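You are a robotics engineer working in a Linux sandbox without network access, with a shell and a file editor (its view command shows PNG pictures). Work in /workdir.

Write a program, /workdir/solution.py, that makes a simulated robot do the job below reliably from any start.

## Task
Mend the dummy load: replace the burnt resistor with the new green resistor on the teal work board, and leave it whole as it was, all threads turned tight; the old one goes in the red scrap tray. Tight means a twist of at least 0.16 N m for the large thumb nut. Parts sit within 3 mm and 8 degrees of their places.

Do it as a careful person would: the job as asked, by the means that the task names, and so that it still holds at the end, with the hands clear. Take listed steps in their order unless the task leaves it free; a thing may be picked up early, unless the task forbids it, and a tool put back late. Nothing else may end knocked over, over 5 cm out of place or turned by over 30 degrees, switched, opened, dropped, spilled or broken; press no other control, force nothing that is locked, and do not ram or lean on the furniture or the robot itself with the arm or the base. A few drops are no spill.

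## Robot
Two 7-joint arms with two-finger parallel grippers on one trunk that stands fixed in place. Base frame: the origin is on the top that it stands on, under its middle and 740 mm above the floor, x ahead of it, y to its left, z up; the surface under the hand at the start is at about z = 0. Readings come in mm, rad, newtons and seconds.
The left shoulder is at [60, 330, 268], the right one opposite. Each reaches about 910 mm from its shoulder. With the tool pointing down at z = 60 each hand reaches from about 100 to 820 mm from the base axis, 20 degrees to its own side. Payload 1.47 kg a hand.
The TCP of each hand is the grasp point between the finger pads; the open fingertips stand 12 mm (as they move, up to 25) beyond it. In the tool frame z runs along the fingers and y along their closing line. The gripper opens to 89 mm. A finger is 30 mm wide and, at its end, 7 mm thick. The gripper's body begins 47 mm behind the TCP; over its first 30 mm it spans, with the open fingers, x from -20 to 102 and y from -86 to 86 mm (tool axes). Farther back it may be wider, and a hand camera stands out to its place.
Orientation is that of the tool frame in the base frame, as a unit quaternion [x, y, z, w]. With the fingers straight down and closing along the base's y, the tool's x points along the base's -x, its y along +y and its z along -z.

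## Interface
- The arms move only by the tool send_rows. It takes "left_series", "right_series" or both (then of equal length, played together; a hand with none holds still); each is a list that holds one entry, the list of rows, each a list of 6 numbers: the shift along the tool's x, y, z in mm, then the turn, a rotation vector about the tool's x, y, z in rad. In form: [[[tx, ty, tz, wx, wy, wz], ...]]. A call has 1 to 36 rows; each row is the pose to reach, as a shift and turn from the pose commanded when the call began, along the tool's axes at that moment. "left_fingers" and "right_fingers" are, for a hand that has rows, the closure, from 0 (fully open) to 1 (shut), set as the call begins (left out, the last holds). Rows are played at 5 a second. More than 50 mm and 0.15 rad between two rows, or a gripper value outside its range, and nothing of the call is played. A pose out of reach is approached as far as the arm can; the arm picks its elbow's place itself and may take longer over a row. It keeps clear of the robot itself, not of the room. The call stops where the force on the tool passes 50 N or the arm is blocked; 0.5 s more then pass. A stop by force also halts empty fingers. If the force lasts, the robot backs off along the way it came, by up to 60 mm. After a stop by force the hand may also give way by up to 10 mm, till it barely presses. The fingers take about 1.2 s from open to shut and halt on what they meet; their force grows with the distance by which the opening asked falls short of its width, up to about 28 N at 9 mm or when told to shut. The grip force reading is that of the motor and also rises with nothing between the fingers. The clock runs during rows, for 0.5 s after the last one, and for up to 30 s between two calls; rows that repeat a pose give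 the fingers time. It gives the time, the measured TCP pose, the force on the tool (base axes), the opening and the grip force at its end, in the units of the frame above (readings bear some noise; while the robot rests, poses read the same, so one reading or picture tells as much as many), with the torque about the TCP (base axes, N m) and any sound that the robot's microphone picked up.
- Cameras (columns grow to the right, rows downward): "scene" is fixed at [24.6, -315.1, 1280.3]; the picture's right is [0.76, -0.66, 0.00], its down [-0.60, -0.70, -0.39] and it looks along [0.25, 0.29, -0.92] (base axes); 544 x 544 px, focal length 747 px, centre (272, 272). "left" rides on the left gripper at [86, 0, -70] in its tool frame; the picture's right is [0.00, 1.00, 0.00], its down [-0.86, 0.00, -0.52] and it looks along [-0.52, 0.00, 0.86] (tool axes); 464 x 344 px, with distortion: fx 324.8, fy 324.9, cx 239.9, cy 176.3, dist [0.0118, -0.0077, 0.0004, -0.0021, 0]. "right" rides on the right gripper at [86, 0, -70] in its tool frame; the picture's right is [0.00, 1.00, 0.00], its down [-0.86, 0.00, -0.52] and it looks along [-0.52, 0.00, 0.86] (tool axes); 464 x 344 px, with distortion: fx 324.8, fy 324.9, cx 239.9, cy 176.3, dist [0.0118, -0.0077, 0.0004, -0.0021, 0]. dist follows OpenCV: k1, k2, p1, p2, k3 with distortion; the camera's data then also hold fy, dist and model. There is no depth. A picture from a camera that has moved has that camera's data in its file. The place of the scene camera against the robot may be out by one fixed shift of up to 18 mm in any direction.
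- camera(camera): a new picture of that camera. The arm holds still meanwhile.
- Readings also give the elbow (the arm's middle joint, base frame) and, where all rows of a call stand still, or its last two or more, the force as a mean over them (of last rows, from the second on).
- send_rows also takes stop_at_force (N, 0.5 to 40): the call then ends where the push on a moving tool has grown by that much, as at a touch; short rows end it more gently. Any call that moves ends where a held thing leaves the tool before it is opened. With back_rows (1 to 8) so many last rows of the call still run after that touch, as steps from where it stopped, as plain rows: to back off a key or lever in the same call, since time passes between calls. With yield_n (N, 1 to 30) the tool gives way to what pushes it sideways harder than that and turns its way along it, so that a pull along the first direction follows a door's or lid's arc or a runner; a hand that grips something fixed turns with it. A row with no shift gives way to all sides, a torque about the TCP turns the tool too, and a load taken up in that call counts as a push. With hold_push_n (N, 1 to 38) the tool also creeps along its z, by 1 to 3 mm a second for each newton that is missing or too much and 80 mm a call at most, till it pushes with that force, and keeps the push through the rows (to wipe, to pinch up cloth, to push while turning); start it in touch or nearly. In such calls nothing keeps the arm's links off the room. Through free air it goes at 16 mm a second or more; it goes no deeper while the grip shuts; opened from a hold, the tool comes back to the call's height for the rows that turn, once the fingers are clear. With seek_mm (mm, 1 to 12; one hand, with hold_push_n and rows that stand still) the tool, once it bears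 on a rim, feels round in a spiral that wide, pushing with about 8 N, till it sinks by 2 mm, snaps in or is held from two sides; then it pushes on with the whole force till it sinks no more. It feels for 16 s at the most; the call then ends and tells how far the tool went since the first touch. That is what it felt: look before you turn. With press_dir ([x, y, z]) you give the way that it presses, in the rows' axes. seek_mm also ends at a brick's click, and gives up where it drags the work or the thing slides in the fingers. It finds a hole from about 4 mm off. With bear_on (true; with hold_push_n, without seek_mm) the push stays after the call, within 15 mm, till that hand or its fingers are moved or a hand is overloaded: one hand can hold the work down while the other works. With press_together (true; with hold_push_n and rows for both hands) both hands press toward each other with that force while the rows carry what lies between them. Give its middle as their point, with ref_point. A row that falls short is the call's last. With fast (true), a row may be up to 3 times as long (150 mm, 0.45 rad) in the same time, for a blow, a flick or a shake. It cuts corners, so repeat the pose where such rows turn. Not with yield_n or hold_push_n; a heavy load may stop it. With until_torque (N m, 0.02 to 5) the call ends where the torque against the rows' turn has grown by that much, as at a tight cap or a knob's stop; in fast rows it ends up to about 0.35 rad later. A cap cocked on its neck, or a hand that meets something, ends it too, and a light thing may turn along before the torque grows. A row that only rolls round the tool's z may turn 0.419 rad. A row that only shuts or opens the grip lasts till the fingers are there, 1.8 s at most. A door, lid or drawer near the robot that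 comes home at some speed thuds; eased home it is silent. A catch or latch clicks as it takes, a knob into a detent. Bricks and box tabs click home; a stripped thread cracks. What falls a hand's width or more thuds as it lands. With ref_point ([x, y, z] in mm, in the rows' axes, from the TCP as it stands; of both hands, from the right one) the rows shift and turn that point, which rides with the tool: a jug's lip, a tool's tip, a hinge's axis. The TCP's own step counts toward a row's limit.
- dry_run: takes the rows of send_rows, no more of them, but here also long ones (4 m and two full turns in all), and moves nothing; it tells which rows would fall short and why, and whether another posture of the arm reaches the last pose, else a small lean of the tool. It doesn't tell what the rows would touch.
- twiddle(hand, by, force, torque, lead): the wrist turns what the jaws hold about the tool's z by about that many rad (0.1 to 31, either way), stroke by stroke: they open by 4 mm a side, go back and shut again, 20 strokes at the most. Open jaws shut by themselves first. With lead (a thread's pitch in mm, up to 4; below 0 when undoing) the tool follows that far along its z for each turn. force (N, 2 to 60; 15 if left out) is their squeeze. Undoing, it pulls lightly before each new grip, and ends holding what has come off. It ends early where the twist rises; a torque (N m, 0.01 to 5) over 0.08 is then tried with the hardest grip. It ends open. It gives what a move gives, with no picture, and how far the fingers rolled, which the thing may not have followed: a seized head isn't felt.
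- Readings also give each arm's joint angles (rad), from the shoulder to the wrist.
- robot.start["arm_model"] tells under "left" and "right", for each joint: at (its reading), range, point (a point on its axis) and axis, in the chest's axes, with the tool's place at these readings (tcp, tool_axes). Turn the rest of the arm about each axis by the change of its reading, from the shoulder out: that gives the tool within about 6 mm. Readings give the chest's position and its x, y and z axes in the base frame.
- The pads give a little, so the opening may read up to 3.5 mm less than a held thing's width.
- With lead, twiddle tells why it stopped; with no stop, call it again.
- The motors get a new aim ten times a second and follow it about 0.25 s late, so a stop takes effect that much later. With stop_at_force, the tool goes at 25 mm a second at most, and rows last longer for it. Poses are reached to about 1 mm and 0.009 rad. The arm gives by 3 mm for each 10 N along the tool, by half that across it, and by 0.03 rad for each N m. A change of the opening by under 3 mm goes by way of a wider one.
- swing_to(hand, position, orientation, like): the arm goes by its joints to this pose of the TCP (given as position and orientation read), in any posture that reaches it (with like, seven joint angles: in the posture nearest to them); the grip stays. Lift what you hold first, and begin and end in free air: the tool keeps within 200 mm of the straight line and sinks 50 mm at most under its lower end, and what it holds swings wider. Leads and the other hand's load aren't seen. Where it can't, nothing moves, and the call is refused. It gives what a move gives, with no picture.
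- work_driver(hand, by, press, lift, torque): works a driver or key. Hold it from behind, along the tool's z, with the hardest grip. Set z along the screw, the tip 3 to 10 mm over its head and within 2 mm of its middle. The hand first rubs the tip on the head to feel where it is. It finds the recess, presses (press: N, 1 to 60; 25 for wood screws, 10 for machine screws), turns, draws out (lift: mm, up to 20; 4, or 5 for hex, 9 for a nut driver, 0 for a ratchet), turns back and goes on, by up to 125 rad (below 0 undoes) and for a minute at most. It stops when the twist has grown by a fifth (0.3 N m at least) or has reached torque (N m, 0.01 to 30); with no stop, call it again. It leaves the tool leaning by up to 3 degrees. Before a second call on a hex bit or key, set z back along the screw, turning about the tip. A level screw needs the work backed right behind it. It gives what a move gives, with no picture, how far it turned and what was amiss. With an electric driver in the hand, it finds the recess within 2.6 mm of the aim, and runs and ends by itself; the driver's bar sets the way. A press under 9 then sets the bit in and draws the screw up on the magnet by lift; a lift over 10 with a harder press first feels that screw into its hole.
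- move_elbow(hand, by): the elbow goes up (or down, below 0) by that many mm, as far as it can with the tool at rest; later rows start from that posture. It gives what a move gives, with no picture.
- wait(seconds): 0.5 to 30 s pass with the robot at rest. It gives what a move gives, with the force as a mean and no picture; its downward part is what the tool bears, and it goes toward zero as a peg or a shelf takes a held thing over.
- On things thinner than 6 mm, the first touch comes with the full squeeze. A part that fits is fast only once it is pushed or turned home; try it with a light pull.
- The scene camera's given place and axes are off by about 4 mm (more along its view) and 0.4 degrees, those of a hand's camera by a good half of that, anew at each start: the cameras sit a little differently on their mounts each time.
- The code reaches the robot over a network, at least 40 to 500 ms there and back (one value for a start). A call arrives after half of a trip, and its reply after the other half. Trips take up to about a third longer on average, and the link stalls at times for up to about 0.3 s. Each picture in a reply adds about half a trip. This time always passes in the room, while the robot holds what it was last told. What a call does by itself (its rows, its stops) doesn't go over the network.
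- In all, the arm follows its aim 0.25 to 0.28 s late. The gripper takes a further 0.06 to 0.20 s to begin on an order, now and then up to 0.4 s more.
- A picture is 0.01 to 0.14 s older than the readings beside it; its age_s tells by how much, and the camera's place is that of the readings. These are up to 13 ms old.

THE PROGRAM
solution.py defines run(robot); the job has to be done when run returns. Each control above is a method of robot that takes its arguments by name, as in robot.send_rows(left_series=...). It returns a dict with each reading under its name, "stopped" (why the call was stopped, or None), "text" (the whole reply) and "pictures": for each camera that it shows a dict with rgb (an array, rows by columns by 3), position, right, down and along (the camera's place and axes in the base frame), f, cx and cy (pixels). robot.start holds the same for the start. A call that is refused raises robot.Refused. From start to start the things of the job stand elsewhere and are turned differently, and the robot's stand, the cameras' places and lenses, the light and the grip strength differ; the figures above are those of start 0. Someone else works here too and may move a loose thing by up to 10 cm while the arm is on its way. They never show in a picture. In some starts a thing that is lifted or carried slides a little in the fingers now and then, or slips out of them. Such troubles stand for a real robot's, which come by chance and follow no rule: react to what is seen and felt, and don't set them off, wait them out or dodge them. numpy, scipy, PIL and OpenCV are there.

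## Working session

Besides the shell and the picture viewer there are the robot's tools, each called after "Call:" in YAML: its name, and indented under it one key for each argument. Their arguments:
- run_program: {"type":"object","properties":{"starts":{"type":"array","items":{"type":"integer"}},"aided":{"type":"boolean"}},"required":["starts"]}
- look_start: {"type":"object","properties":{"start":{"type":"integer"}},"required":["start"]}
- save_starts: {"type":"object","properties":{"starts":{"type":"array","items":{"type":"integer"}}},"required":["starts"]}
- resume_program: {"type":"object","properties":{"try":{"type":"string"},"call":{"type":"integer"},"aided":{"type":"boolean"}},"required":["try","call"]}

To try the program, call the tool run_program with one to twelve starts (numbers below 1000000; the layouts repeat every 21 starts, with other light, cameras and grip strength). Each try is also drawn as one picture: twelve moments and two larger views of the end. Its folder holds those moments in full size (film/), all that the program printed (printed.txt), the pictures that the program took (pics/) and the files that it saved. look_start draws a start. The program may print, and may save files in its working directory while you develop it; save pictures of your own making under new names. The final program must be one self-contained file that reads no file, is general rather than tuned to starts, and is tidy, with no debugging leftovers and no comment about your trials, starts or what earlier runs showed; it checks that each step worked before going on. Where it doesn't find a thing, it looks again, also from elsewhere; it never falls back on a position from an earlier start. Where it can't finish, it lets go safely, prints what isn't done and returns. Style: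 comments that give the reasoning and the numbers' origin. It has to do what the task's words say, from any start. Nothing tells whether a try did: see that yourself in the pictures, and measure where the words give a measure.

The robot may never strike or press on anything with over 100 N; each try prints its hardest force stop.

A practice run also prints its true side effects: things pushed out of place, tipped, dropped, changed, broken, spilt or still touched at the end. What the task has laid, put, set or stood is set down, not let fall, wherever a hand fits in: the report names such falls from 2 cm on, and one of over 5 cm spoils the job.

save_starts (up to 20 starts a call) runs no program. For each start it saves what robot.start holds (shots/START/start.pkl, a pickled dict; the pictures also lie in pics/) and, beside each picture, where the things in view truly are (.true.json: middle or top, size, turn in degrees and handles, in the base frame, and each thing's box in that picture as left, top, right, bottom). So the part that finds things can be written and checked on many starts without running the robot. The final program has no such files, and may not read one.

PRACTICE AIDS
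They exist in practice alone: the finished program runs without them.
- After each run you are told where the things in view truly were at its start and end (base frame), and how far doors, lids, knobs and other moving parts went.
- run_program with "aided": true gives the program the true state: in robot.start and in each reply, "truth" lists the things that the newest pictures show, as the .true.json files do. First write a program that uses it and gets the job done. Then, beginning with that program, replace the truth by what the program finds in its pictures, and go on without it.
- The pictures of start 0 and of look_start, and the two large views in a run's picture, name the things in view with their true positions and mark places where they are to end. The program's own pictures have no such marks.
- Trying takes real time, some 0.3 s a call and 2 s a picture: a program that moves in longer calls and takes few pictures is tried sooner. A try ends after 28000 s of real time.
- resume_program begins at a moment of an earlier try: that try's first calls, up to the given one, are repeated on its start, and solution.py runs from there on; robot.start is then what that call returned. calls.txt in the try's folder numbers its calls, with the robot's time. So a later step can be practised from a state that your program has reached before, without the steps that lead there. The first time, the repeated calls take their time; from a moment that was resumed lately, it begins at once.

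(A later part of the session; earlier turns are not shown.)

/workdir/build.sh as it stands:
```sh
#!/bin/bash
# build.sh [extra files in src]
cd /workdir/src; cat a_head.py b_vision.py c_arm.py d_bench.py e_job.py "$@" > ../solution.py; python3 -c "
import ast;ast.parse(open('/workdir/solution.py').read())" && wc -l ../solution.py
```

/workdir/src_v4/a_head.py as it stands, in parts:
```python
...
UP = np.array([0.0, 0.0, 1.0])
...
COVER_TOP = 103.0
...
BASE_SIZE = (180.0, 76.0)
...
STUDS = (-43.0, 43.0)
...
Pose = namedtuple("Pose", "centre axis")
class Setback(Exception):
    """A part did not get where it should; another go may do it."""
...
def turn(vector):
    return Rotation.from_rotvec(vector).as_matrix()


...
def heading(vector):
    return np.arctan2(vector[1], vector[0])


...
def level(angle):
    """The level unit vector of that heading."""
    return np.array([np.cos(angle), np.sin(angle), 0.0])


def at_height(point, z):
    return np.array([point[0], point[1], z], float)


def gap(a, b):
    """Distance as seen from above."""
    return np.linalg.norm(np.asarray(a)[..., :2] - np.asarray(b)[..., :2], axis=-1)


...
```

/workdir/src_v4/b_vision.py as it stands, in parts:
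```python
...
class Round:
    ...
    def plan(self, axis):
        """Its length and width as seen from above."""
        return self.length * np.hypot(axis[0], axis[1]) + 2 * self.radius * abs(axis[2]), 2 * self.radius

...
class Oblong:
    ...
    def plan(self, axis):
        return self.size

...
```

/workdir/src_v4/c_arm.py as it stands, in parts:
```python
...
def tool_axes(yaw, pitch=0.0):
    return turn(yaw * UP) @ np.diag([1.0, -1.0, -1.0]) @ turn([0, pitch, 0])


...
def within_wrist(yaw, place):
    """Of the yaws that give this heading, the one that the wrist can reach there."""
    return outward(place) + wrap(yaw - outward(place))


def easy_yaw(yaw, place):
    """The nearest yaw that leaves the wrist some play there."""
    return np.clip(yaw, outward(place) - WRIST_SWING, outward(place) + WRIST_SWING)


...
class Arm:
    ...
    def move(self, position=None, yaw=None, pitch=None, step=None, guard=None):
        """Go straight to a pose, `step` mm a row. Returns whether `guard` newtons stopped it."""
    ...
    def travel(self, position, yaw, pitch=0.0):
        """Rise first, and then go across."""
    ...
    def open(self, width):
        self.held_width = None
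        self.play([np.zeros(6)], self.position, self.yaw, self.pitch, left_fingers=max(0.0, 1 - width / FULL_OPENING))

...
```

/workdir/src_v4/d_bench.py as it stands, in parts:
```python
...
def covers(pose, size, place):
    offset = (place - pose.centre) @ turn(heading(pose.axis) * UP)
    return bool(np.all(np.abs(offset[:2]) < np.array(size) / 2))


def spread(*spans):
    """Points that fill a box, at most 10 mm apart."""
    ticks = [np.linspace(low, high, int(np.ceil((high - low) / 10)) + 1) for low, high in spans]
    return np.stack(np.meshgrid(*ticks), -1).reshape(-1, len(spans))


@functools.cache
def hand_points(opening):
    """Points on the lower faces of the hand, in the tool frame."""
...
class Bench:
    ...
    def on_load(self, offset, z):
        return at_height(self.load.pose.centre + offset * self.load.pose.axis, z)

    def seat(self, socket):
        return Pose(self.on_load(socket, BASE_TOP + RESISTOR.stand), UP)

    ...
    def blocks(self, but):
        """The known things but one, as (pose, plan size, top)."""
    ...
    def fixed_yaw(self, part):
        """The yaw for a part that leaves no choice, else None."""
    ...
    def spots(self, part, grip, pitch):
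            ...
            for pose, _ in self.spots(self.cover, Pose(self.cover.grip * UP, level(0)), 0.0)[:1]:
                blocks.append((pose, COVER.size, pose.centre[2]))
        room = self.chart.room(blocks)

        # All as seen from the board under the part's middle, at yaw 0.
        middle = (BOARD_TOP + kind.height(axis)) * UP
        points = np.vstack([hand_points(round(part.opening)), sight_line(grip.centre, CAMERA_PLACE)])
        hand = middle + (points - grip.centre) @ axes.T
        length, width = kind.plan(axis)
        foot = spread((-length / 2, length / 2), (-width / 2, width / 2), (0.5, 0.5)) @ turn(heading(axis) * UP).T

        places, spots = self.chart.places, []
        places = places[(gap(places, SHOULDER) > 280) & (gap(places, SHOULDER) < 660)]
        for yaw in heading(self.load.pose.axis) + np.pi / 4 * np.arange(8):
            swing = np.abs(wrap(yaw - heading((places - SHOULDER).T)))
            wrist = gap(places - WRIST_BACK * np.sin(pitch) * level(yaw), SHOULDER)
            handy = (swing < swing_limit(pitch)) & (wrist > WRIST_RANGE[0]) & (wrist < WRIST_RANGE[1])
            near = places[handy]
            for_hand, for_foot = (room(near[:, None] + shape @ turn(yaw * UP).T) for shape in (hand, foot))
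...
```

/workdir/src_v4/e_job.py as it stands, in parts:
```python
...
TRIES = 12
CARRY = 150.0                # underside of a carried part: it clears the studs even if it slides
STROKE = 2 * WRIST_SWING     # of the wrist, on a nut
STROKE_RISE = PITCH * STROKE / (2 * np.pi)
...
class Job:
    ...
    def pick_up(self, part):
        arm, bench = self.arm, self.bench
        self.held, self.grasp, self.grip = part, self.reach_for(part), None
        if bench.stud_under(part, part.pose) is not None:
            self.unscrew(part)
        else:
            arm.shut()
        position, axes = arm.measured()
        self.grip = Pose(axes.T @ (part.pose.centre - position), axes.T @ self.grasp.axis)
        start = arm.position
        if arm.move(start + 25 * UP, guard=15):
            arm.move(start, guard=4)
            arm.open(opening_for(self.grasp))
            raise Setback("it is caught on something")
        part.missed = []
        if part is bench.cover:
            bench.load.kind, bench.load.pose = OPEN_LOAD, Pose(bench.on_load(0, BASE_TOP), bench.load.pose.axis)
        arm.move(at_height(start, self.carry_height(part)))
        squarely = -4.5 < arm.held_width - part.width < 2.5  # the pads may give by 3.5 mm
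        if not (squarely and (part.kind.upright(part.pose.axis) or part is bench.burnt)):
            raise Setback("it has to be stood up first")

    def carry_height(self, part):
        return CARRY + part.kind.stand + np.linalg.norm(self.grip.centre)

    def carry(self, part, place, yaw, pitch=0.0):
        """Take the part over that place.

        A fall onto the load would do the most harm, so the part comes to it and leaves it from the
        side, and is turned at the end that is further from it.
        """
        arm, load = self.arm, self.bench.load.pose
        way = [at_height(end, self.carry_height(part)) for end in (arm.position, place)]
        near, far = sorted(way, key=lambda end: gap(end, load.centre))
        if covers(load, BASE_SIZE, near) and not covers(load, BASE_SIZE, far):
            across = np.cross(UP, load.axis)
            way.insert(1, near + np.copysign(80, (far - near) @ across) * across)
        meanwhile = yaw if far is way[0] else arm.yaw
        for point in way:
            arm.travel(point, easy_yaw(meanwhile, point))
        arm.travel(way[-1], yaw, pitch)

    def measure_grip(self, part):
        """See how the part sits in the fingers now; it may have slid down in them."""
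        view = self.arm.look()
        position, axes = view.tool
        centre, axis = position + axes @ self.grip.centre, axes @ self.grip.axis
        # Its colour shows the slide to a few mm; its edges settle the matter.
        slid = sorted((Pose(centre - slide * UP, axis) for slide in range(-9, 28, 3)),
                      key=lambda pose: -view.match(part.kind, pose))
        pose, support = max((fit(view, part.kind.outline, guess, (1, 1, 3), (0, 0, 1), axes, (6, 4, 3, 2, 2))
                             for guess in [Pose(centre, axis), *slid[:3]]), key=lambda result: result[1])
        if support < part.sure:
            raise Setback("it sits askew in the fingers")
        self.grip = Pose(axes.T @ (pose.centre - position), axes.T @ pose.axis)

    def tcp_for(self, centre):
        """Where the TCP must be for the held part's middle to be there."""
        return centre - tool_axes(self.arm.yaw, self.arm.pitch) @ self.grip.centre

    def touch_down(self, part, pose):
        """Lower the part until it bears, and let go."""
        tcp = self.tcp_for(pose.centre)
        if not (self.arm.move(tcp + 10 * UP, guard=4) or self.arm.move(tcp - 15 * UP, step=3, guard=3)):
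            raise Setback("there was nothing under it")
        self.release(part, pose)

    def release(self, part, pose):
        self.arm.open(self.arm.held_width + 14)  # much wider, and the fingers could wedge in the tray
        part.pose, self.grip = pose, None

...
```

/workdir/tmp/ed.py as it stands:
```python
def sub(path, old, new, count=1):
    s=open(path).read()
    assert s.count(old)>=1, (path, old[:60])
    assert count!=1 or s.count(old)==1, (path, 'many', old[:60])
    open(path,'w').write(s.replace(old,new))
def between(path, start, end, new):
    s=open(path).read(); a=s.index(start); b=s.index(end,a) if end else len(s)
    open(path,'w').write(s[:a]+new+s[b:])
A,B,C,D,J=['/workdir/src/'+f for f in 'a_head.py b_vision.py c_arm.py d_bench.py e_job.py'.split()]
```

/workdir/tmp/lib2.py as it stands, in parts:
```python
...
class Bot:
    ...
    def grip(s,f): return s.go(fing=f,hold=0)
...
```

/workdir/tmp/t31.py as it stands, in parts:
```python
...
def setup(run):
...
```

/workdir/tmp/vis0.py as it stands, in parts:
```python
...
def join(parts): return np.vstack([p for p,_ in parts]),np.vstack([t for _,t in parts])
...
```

```bash
cd /workdir && cat > tmp/e60.py <<'EOF'
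from ed import *
sub(J, '''CARRY = 150.0                # underside of a carried part: it clears the studs even if it slides
''', '''SLIDE = 20.0                 # a carried part may sink this far in the fingers
LOW, HIGH = 85.0, 150.0      # its underside: just over the loose things, or well over the studs
''')
sub(J, '''        arm.move(at_height(start, self.carry_height(part)))
''', '')
between(J, '    def carry_height(self, part):', '    def measure_grip', '''    def carry(self, part, place, yaw, pitch=0.0):
        """Take the part over that place, and no higher than need be, in case it slips.

        A fall onto the load would do the most harm, so the part comes to it and leaves it from the
        side, keeps 80 mm from its axis along its length, and is turned at the end further from it.
        """
        arm, load = self.arm, self.bench.load.pose
        ends = [at_height(arm.position, 0), at_height(place, 0)]
        near, far = sorted(ends, key=lambda end: gap(end, load.centre))
        way = [near, far]
        if covers(load, BASE_SIZE, near) and not covers(load, BASE_SIZE, far):
            across = np.cross(UP, load.axis)
            aside = (far - near) @ across
            lane = np.copysign(80, aside) * across
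            way[1:1] = [near + lane, far + lane - aside * across] if abs(aside) < 80 else [near + lane]
        way, meanwhile = (way[::-1], yaw) if far is ends[0] else (way, arm.yaw)
        room = self.bench.chart.room(self.bench.blocks(part))
        for aim in [*(np.r_[point, easy_yaw(meanwhile, point), 0] for point in way), np.r_[way[-1], yaw, pitch]]:
            height = LOW if self.passes_low(part, aim, room) else HIGH
            height += part.kind.stand + np.linalg.norm(self.grip.centre)
            arm.travel(at_height(arm.position, height), arm.yaw, arm.pitch)
            arm.travel(at_height(aim, height), *aim[3:])

    def passes_low(self, part, aim, room):
        """Whether the upright hand can take the part to that aim low down, with room for the fingers."""
        foot = footprint(part.kind, tool_axes(0) @ self.grip.axis)
        swept = [at_height(pose, LOW - SLIDE) + foot @ turn(pose[3] * UP).T
                 for pose in np.linspace(self.arm.aim(), aim, 24)]
        return abs(self.arm.pitch) + abs(aim[4]) < 0.05 and room(np.vstack(swept)) > 20

''')
sub(J, '''        """Lower the part until it bears, and let go."""
        tcp = self.tcp_for(pose.centre)
        if not (self.arm.move(tcp + 10 * UP, guard=4) or self.arm.move(tcp - 15 * UP, step=3, guard=3)):
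            raise Setback("there was nothing under it")
''', '''        """Lower the part until it bears, and let go."""
        arm, tcp = self.arm, self.tcp_for(pose.centre)
        if not (arm.move(tcp + 10 * UP, guard=4) or arm.move(tcp - 15 * UP, step=3, guard=3)):
            raise Setback("there was nothing under it")
        if arm.position[2] - tcp[2] > SLIDE + 10:
            arm.move(arm.position + 25 * UP)
            self.bench.chart.avoid(pose, part.kind.plan(pose.axis))
            raise Setback("something is in the way")
''')
sub(D, '''@functools.cache
def hand_points''', '''def footprint(kind, axis):
    """Points that fill a part's plan, about its middle."""
    length, width = kind.plan(axis)
    return spread((-length / 2, length / 2), (-width / 2, width / 2), (0, 0)) @ turn(heading(axis) * UP).T


@functools.cache
def hand_points''')
sub(D, '''        length, width = kind.plan(axis)
        foot = spread((-length / 2, length / 2), (-width / 2, width / 2), (0.5, 0.5)) @ turn(heading(axis) * UP).T
''', '''        foot = footprint(kind, axis) + 0.5 * UP
''')
EOF
cd tmp && python3 e60.py; cat h3.py h.py | head -60; cat slides.py; grep -h "something\|slid" ../runs/02[067]*/printed.txt | sort | uniq -c
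```

```text
import sys; sys.path.insert(0,'/workdir/tmp')
from h import *
exec(''.join(open('/workdir/src/'+f).read() for f in 'a_head.py b_vision.py c_arm.py d_bench.py e_job.py'.split()))
def mkview(p,mount,bt):
    t,R=toolpose(p); v=View(p['pic'],t+R@(CAMERA_PLACE+mount[:3]),R@turn(mount[3:])@CAMERA_AXES,bt); v.tool=t,R; v.rgb=p["pic"]["rgb"]; return v
import pickle,cv2,numpy as np,glob
np.set_printoptions(precision=2,suppress=True,linewidth=220)
def load(run):
    P=pickle.load(open(f'/workdir/runs/{run}/pics.pkl','rb'))
    for p in P: p['pic']['rgb']=cv2.imdecode(p['pic']['rgb'],1)
    return P
def things(p,name): return [t for t in (p['truth'] or []) if t['name']==name and 'centre' in t]
def draw(view,shapes,z=4,pad=20,box=None):
    im=cv2.resize(view.rgb[:,:,::-1],None,fx=z,fy=z,interpolation=cv2.INTER_CUBIC); U=[]
    for P,T in shapes:
        uv=(view.project(P)+.5)*z-.5; U.append(uv)
        for u in uv: cv2.circle(im,(int(round(u[0])),int(round(u[1]))),1,(255,0,255),-1)
    if box:
        c=np.vstack(U); c=(c.min(0)+c.max(0))/2; return cv2.getRectSubPix(im,box,(float(c[0]),float(c[1])))
    return im
def grid(ims,cols,out='/workdir/tmp/m.png'):
    ims=list(ims)
    while len(ims)%cols: ims.append(ims[0]*0)
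    cv2.imwrite(out,np.vstack([np.hstack(ims[i:i+cols]) for i in range(0,len(ims),cols)]))
from scipy.spatial.transform import Rotation as _R
def toolpose(p): return np.array(p['read']['left_position']),_R.from_quat(p['read']['left_orientation']).as_matrix()
import sys,re,numpy as np
for f in sys.argv[1:]:
    seg=[];prev=None
    def flush():
        global seg
        if len(seg)>2:
            a=np.array([s[1] for s in seg]); rng=a.max(0)-a.min(0); tl=max(s[2] for s in seg)
            if rng.max()>1.7 or tl>0: print(f.split('/')[1],'t%.0f w%.0f'%(seg[0][0],seg[0][3]),[(s[0],s[1].tolist(),s[2]) for i,s in enumerate(seg) if i==0 or np.abs(s[1]-seg[i-1][1]).max()>1.2 or s[2]!=seg[i-1][2]][:6])
        seg=[]
    for l in open(f):
        m=re.search(r'^\d+ t([\d.]+) .* w ([\d.]+) ([\d.]+) q .*HELD \[([^\]]*)\] tilt (\d+)',l)
        if not m: continue
        t,w,g=map(float,m.groups()[:3]); o=np.array(m.group(4).split(),float)
        if g>15 and w>10: seg.append((t,o,int(m.group(5)),w))
        else: flush()
```

```bash
cd /workdir && cat > tmp/e61.py <<'EOF'
from ed import *
between(J, '''        arm, tcp = self.arm, self.tcp_for(pose.centre)
        if not (arm.move(tcp + 10''', '''        self.release(part, pose)

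    def release''', '''        tcp = self.tcp_for(pose.centre)
        if not (self.arm.move(tcp + 10 * UP, guard=4) or self.arm.move(tcp - 15 * UP, step=3, guard=3)):
            raise Setback("there was nothing under it")
''')
EOF
cd tmp && python3 e61.py && cat > t60.py <<'EOF'
from t31 import *
class A2(FakeArm):
    pitch=0.0
    def aim(s): return np.r_[s.position,s.yaw,s.pitch]
    def travel(s,p,yaw,pitch=0.0):
        if not np.allclose(s.aim(),np.r_[p,yaw,pitch],atol=.002):
            s.out.append('(%.0f %.0f %.0f y%.0f)'%(*p,np.degrees(yaw))); s.position,s.yaw,s.pitch=p,yaw,pitch
for run in ['026_start54','026_start55','026_start57','026_start59','027_start70','020_start52']:
    b=setup(run); j=Job.__new__(Job); j.bench=b; j.arm=a=A2(); print(run,b.load.pose.centre.round(), 'tray',b.tray.pose.centre.round(),'new',b.new.pose.centre.round())
    def go(part,frm,yaw0,to,yaw):
        j.grip=Pose(part.grip*UP,level(0) if part is b.cover else -UP); a.position,a.yaw,a.out=frm+(part.grip+25)*UP,yaw0,[]
        t=time.time(); j.carry(part,to,yaw); print('  ',part.name[:6],frm.round()[:2],' '.join(a.out),'%.2fs'%(time.time()-t))
    home=b.on_load(0,COVER_TOP); sp=b.cover.pose; y0=within_wrist(heading(b.load.pose.axis),home); y1=b.fixed_yaw(b.cover)
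    go(b.cover,home,y0,sp.centre,y1); go(b.cover,sp.centre,y1,home,y0)
    go(b.burnt,b.seat(24).centre,y0,b.tray.pose.centre,b.fixed_yaw(b.tray))
    go(b.new,b.new.pose.centre,0,b.seat(24).centre,y0)
    for n,s in zip(b.nuts,STUDS): go(n,n.pose.centre,0,b.on_load(s,110),0)
EOF
python3 t60.py
```

```text
026_start54 [362. 138.  33.] tray [436. -67.  35.] new [443. 149.  41.]
   cover [362. 138.] (362 138 221 y-90) (282 137 221 y-90) (282 137 156 y-90) (282 333 156 y-90) (359 333 156 y-90) (359 333 156 y0) 0.01s
   cover [359. 333.] (359 333 156 y0) (359 333 156 y-90) (282 333 156 y-90) (282 137 156 y-90) (282 137 221 y-90) (362 138 221 y-90) 0.01s
   burnt  [362. 114.] (362 114 217 y-90) (442 114 217 y-90) (442 -67 217 y-90) (442 -67 152 y-90) (436 -67 152 y-90) 0.01s
   new re [443. 149.] (443 149 152 y0) (443 149 152 y-90) (442 114 152 y-90) (442 114 217 y-90) (362 114 217 y-90) 0.01s
   first  [275.  81.] (275 81 112 y0) (282 180 112 y0) (282 180 177 y0) (362 181 177 y0) 0.01s
   second [347. -99.] (347 -99 112 y0) (282 -99 112 y0) (282 94 112 y0) (282 94 177 y0) (362 95 177 y0) 0.01s
026_start55 [366.  86.  33.] tray [ 440. -119.   35.] new [274. 106.  41.]
   cover [366.  86.] (366 86 221 y-90) (446 86 221 y-90) (446 86 156 y-90) (445 277 156 y-90) (374 277 156 y-90) (374 277 156 y0) 0.01s
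   cover [374. 277.] (374 277 156 y0) (374 277 156 y-90) (445 277 156 y-90) (446 86 156 y-90) (446 86 221 y-90) (366 86 221 y-90) 0.01s
   burnt  [366.  62.] (366 62 217 y-90) (446 62 217 y-90) (446 62 152 y-90) (447 -119 152 y-90) (440 -119 152 y-90) 0.01s
   new re [274. 106.] (274 106 152 y0) (274 106 152 y-90) (286 61 152 y-90) (286 61 217 y-90) (366 62 217 y-90) 0.01s
   first  [278.   1.] (278 1 112 y0) (278 1 177 y0) (286 128 177 y0) (366 129 177 y0) 0.01s
   second [ 350. -155.] (350 -155 112 y0) (287 -156 112 y0) (286 42 112 y0) (286 42 177 y0) (366 43 177 y0) 0.01s
026_start57 [318.  36.  33.] tray [ 340. -181.   35.] new [368. 162.  41.]
   cover [318.  36.] (318 36 221 y-90) (398 37 221 y-90) (397 240 221 y-90) (334 240 221 y-90) (334 240 221 y0) 0.01s
   cover [334. 240.] (334 240 221 y0) (334 240 221 y-90) (397 240 221 y-90) (398 37 221 y-90) (318 36 221 y-90) 0.01s
   burnt  [318.  12.] (318 12 217 y-90) (398 13 217 y-90) (398 13 152 y-90) (399 -180 152 y-90) (340 -181 152 y-90) (340 -181 152 y-17) 0.01s
   new re [368. 162.] (368 162 152 y0) (368 162 152 y-90) (398 162 152 y-90) (398 13 152 y-90) (398 13 217 y-90) (318 12 217 y-90) 0.01s
   first  [226. -72.] (226 -72 112 y0) (238 79 112 y0) (238 79 177 y0) (318 79 177 y0) 0.01s
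   second [226.  96.] (226 96 112 y0) (238 -7 112 y0) (238 -7 177 y0) (318 -7 177 y0) 0.01s
026_start59 [367.  40.  33.] tray [ 366. -198.   35.] new [246.  56.  41.]
   cover [367.  40.] (367 40 221 y-90) (447 40 221 y-90) (447 40 156 y-90) (447 233 156 y-90) (383 233 156 y-90) (383 233 156 y-0) 0.02s
   cover [383. 233.] (383 233 156 y-0) (383 233 156 y-90) (447 233 156 y-90) (447 40 156 y-90) (447 40 221 y-90) (367 40 221 y-90) 0.02s
   burnt  [367.  16.] (367 16 217 y-90) (287 16 217 y-90) (287 16 152 y-90) (287 -198 152 y-90) (366 -198 152 y-90) (366 -198 152 y-34) 0.02s
   new re [246.  56.] (246 56 152 y0) (246 56 152 y-90) (287 16 152 y-90) (287 16 217 y-90) (367 16 217 y-90) 0.01s
   first  [ 419. -115.] (419 -115 112 y0) (447 -115 112 y0) (447 83 112 y0) (447 83 177 y0) (367 83 177 y0) 0.02s
   second [275. -55.] (275 -55 112 y0) (287 -3 112 y0) (287 -3 177 y0) (367 -3 177 y0) 0.02s
027_start70 [365. -15.  33.] tray [ 221. -214.   35.] new [448. -37.  41.]
   cover [365. -15.] (365 -15 221 y-90) (445 -15 221 y-90) (444 174 221 y-90) (444 174 156 y-90) (383 174 156 y-90) (383 174 156 y0) 0.02s
   cover [383. 174.] (383 174 156 y0) (383 174 156 y-90) (444 174 156 y-90) (444 174 221 y-90) (445 -15 221 y-90) (365 -15 221 y-90) 0.02s
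   burnt  [365. -39.] (365 -39 217 y-90) (285 -39 217 y-90) (285 -39 152 y-90) (221 -214 152 y-90) (221 -214 152 y-120) 0.02s
   new re [448. -37.] (448 -37 152 y0) (448 -37 152 y-90) (445 -39 152 y-90) (445 -39 217 y-90) (365 -39 217 y-90) 0.01s
   first  [ 275. -102.] (275 -102 112 y0) (285 28 112 y0) (285 28 177 y0) (365 28 177 y0) 0.02s
   second [275.  66.] (275 66 112 y0) (285 -58 112 y0) (285 -58 177 y0) (365 -58 177 y0) 0.01s
020_start52 [311.  35.  33.] tray [ 220. -205.   35.] new [222.  97.  41.]
   cover [311.  35.] (311 35 221 y-90) (391 35 221 y-90) (391 35 156 y-90) (391 229 156 y-90) (323 229 156 y-90) (323 229 156 y0) 0.01s
   cover [323. 229.] (323 229 156 y0) (323 229 156 y-90) (391 229 156 y-90) (391 35 156 y-90) (391 35 221 y-90) (311 35 221 y-90) 0.01s
   burnt  [311.  11.] (311 11 217 y-90) (231 11 217 y-90) (231 11 152 y-90) (220 -205 152 y-90) (220 -205 152 y-14) 0.01s
   new re [222.  97.] (222 97 152 y0) (222 97 152 y-90) (231 11 152 y-90) (231 11 217 y-90) (311 11 217 y-90) 0.01s
   first  [ 359. -143.] (359 -143 112 y0) (391 -143 112 y0) (391 78 112 y0) (391 78 177 y0) (311 78 177 y0) 0.01s
   second [215. -59.] (215 -59 112 y0) (231 -8 112 y0) (231 -8 177 y0) (311 -8 177 y0) 0.01s
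```

```bash
cd /workdir && python3 - <<'EOF'
import json,glob
for s in [0,1,2,3,4,5,6,7,8,9,10,11,12,13,14,15,16,17,18,19]:
    f=glob.glob(f'shots/{s}/**/*scene*.true.json',recursive=True)[0]
    T=json.load(open(f)); T=T if isinstance(T,list) else T.get('things',T)
    if s==0: print([t['name'] for t in T]); print([t for t in T if 'leaf' in t['name'] or 'board' in t['name']])
    print(s,[(t['name'][:12],[round(v) for v in t.get('centre',t.get('top',[]))],[round(v) for v in t.get('size',[])]) for t in T if any(k in t['name'] for k in ('leaf','board','base','sheet','card'))])
EOF
```

```text
['green resistor', 'vented cover', 'large thumb nut', 'large thumb nut', 'red scrap tray', 'red scrap tray', 'dummy load base', 'teal work board', 'green t-shirt', 'dummy load leaflet']
[{'name': 'teal work board', 'centre': [374.0, 86.0, 12.0], 'size': [580.0, 320.0, 23.0], 'yaw': -90.0, 'tilt': 0, 'foot_top_z': [0.0, 23.0], 'box': [110, 135, 441, 450]}, {'name': 'dummy load leaflet', 'centre': [661.0, 74.0, 133.0], 'size': [420.0, 193.0, 265.0], 'yaw': -87.0, 'tilt': 0, 'foot_top_z': [0.0, 265.0], 'box': [278, 14, 536, 257]}]
0 [('dummy load b', [364, 78, 64], [196, 76, 110]), ('teal work bo', [374, 86, 12], [580, 320, 23]), ('dummy load l', [661, 74, 133], [420, 193, 265])]
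1 [('dummy load b', [364, 28, 64], [196, 76, 110]), ('teal work bo', [374, 36, 12], [580, 320, 23]), ('dummy load l', [664, 28, 133], [420, 193, 265])]
2 [('dummy load l', [652, 113, 133], [420, 193, 265]), ('dummy load b', [364, 128, 64], [196, 76, 110]), ('teal work bo', [374, 136, 12], [580, 320, 23])]
3 [('dummy load l', [654, 118, 133], [420, 193, 265]), ('dummy load b', [364, 128, 64], [196, 76, 110]), ('teal work bo', [374, 136, 12], [580, 320, 23])]
4 [('dummy load b', [364, 28, 64], [196, 76, 110]), ('teal work bo', [374, 36, 12], [580, 320, 23]), ('dummy load l', [655, 46, 133], [420, 193, 265])]
5 [('dummy load b', [364, 28, 64], [196, 76, 110]), ('teal work bo', [374, 36, 12], [580, 320, 23]), ('dummy load l', [654, 77, 133], [420, 193, 265])]
6 [('dummy load b', [364, 28, 64], [196, 76, 110]), ('teal work bo', [374, 36, 12], [580, 320, 23]), ('dummy load l', [663, 51, 133], [420, 193, 265])]
7 [('dummy load b', [364, -22, 64], [196, 76, 110]), ('dummy load l', [662, -4, 133], [420, 193, 265]), ('teal work bo', [374, -14, 12], [580, 320, 23])]
8 [('dummy load l', [651, 7, 133], [420, 193, 265]), ('dummy load b', [364, 28, 64], [196, 76, 110]), ('teal work bo', [374, 36, 12], [580, 320, 23])]
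9 [('dummy load b', [364, 28, 64], [196, 76, 110]), ('teal work bo', [374, 36, 12], [580, 320, 23]), ('dummy load l', [666, 57, 133], [420, 193, 265])]
10 [('dummy load b', [314, 28, 64], [196, 76, 110]), ('dummy load l', [608, 31, 133], [420, 193, 265]), ('teal work bo', [324, 36, 12], [580, 320, 23])]
11 [('dummy load b', [314, 28, 64], [196, 76, 110]), ('teal work bo', [324, 36, 12], [580, 320, 23]), ('dummy load l', [612, 74, 133], [420, 193, 265])]
12 [('dummy load b', [364, 128, 64], [196, 76, 110]), ('teal work bo', [374, 136, 12], [580, 320, 23]), ('dummy load l', [650, 157, 133], [420, 193, 265])]
13 [('dummy load b', [364, 78, 64], [196, 76, 110]), ('teal work bo', [374, 86, 12], [580, 320, 23]), ('dummy load l', [652, 49, 133], [420, 193, 265])]
14 [('dummy load b', [364, 128, 64], [196, 76, 110]), ('teal work bo', [374, 136, 12], [580, 320, 23]), ('dummy load l', [658, 106, 133], [420, 193, 265])]
15 [('dummy load b', [314, 28, 64], [196, 76, 110]), ('teal work bo', [324, 36, 12], [580, 320, 23]), ('dummy load l', [615, 79, 133], [420, 193, 265])]
16 [('dummy load b', [364, 128, 64], [196, 76, 110]), ('teal work bo', [374, 136, 12], [580, 320, 23]), ('dummy load l', [667, 54, 133], [420, 193, 265])]
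17 [('dummy load b', [364, 28, 64], [196, 76, 110]), ('teal work bo', [374, 36, 12], [580, 320, 23]), ('dummy load l', [656, 57, 133], [420, 193, 265])]
18 [('dummy load b', [364, 128, 64], [196, 76, 110]), ('teal work bo', [374, 136, 12], [580, 320, 23]), ('dummy load l', [665, 128, 133], [420, 193, 265])]
19 [('dummy load b', [364, 28, 64], [196, 76, 110]), ('teal work bo', [374, 36, 12], [580, 320, 23]), ('dummy load l', [653, 20, 133], [420, 193, 265])]
```

```bash
cd /workdir && ./build.sh z_dev.py && grep -H "Trying again" runs/*/printed.txt | grep -v "runs/01[2-9]" | sed 's/runs\///; s/\/printed.txt//' | cut -c1-110 | sort | uniq -c | tail -60
```

```text
1715 ../solution.py
      4 010_start10:The new resistor: it sits askew in the fingers. Trying again.
      1 010_start10:The new resistor: it would not go home. Trying again.
      1 011_start22:The first nut: it slipped out of the fingers. Trying again.
      1 011_start24:The cover: it sits askew in the fingers. Trying again.
      1 011_start27:The first nut: it slipped out of the fingers. Trying again.
      4 011_start27:The first nut: the fingers could not get round it. Trying again.
      1 011_start32:The new resistor: the fingers could not get round it. Trying again.
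      1 011_start37:The second nut: it slipped out of the fingers. Trying again.
      1 020_start43:The new resistor: the fingers could not get round it. Trying again.
      1 020_start44:The cover: it slipped out of the fingers. Trying again.
      3 020_start44:The new resistor: it has to be stood up first. Trying again.
      1 020_start44:The new resistor: it slipped out of the fingers. Trying again.
      1 020_start44:The new resistor: the fingers could not get round it. Trying again.
      1 020_start46:The cover: it slipped out of the fingers. Trying again.
      1 020_start48:The cover: it slipped out of the fingers. Trying again.
      1 020_start48:The first nut: it slipped out of the fingers. Trying again.
      1 020_start51:The cover: it slipped out of the fingers. Trying again.
      1 020_start53:The burnt resistor: it slipped out of the fingers. Trying again.
      1 020_start53:The first nut: it has to be stood up first. Trying again.
      2 020_start53:The first nut: it slipped out of the fingers. Trying again.
      1 020_start53:The first nut: stopped in row 1 (left hand): the held thing left the tool; the commanded pose is n
      3 020_start53:The second nut: it has to be stood up first. Trying again.
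      1 020_start53:The second nut: it slipped out of the fingers. Trying again.
      1 020_start53:The second nut: stopped in row 1 (left hand): the held thing left the tool; the commanded pose is 
      1 026_start55:The second nut: it slipped out of the fingers. Trying again.
      1 026_start59:The cover: it slipped out of the fingers. Trying again.
      1 026_start69:The first nut: it slipped out of the fingers. Trying again.
      1 027_start100:The burnt resistor: it is not in the tray. Trying again.
      1 027_start100:The burnt resistor: the fingers could not get round it. Trying again.
      1 027_start100:The burnt resistor: the fingers did not shut on it. Trying again.
      1 027_start121:The burnt resistor: it is not in the tray. Trying again.
      1 027_start121:The new resistor: it slipped out of the fingers. Trying again.
      1 027_start142:The burnt resistor: it is not in the tray. Trying again.
      1 027_start142:The burnt resistor: the fingers could not get round it. Trying again.
      1 027_start142:The burnt resistor: the fingers did not shut on it. Trying again.
      2 027_start58:The burnt resistor: it is not in the tray. Trying again.
      1 027_start63:The cover: it slipped out of the fingers. Trying again.
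      3 027_start63:The cover: the fingers could not get round it. Trying again.
      8 027_start63:The cover: the fingers did not shut on it. Trying again.
      1 027_start70:The first nut: it slipped out of the fingers. Trying again.
      1 027_start79:The burnt resistor: it is not in the tray. Trying again.
      1 027_start79:The burnt resistor: the fingers could not get round it. Trying again.
      1 027_start79:The cover: it slipped out of the fingers. Trying again.
      2 027_start79:The first nut: it has to be stood up first. Trying again.
      1 027_start79:The first nut: it slipped out of the fingers. Trying again.
      1 027_start79:The first nut: stopped in row 1 (left hand): the held thing left the tool; the commanded pose is n
```

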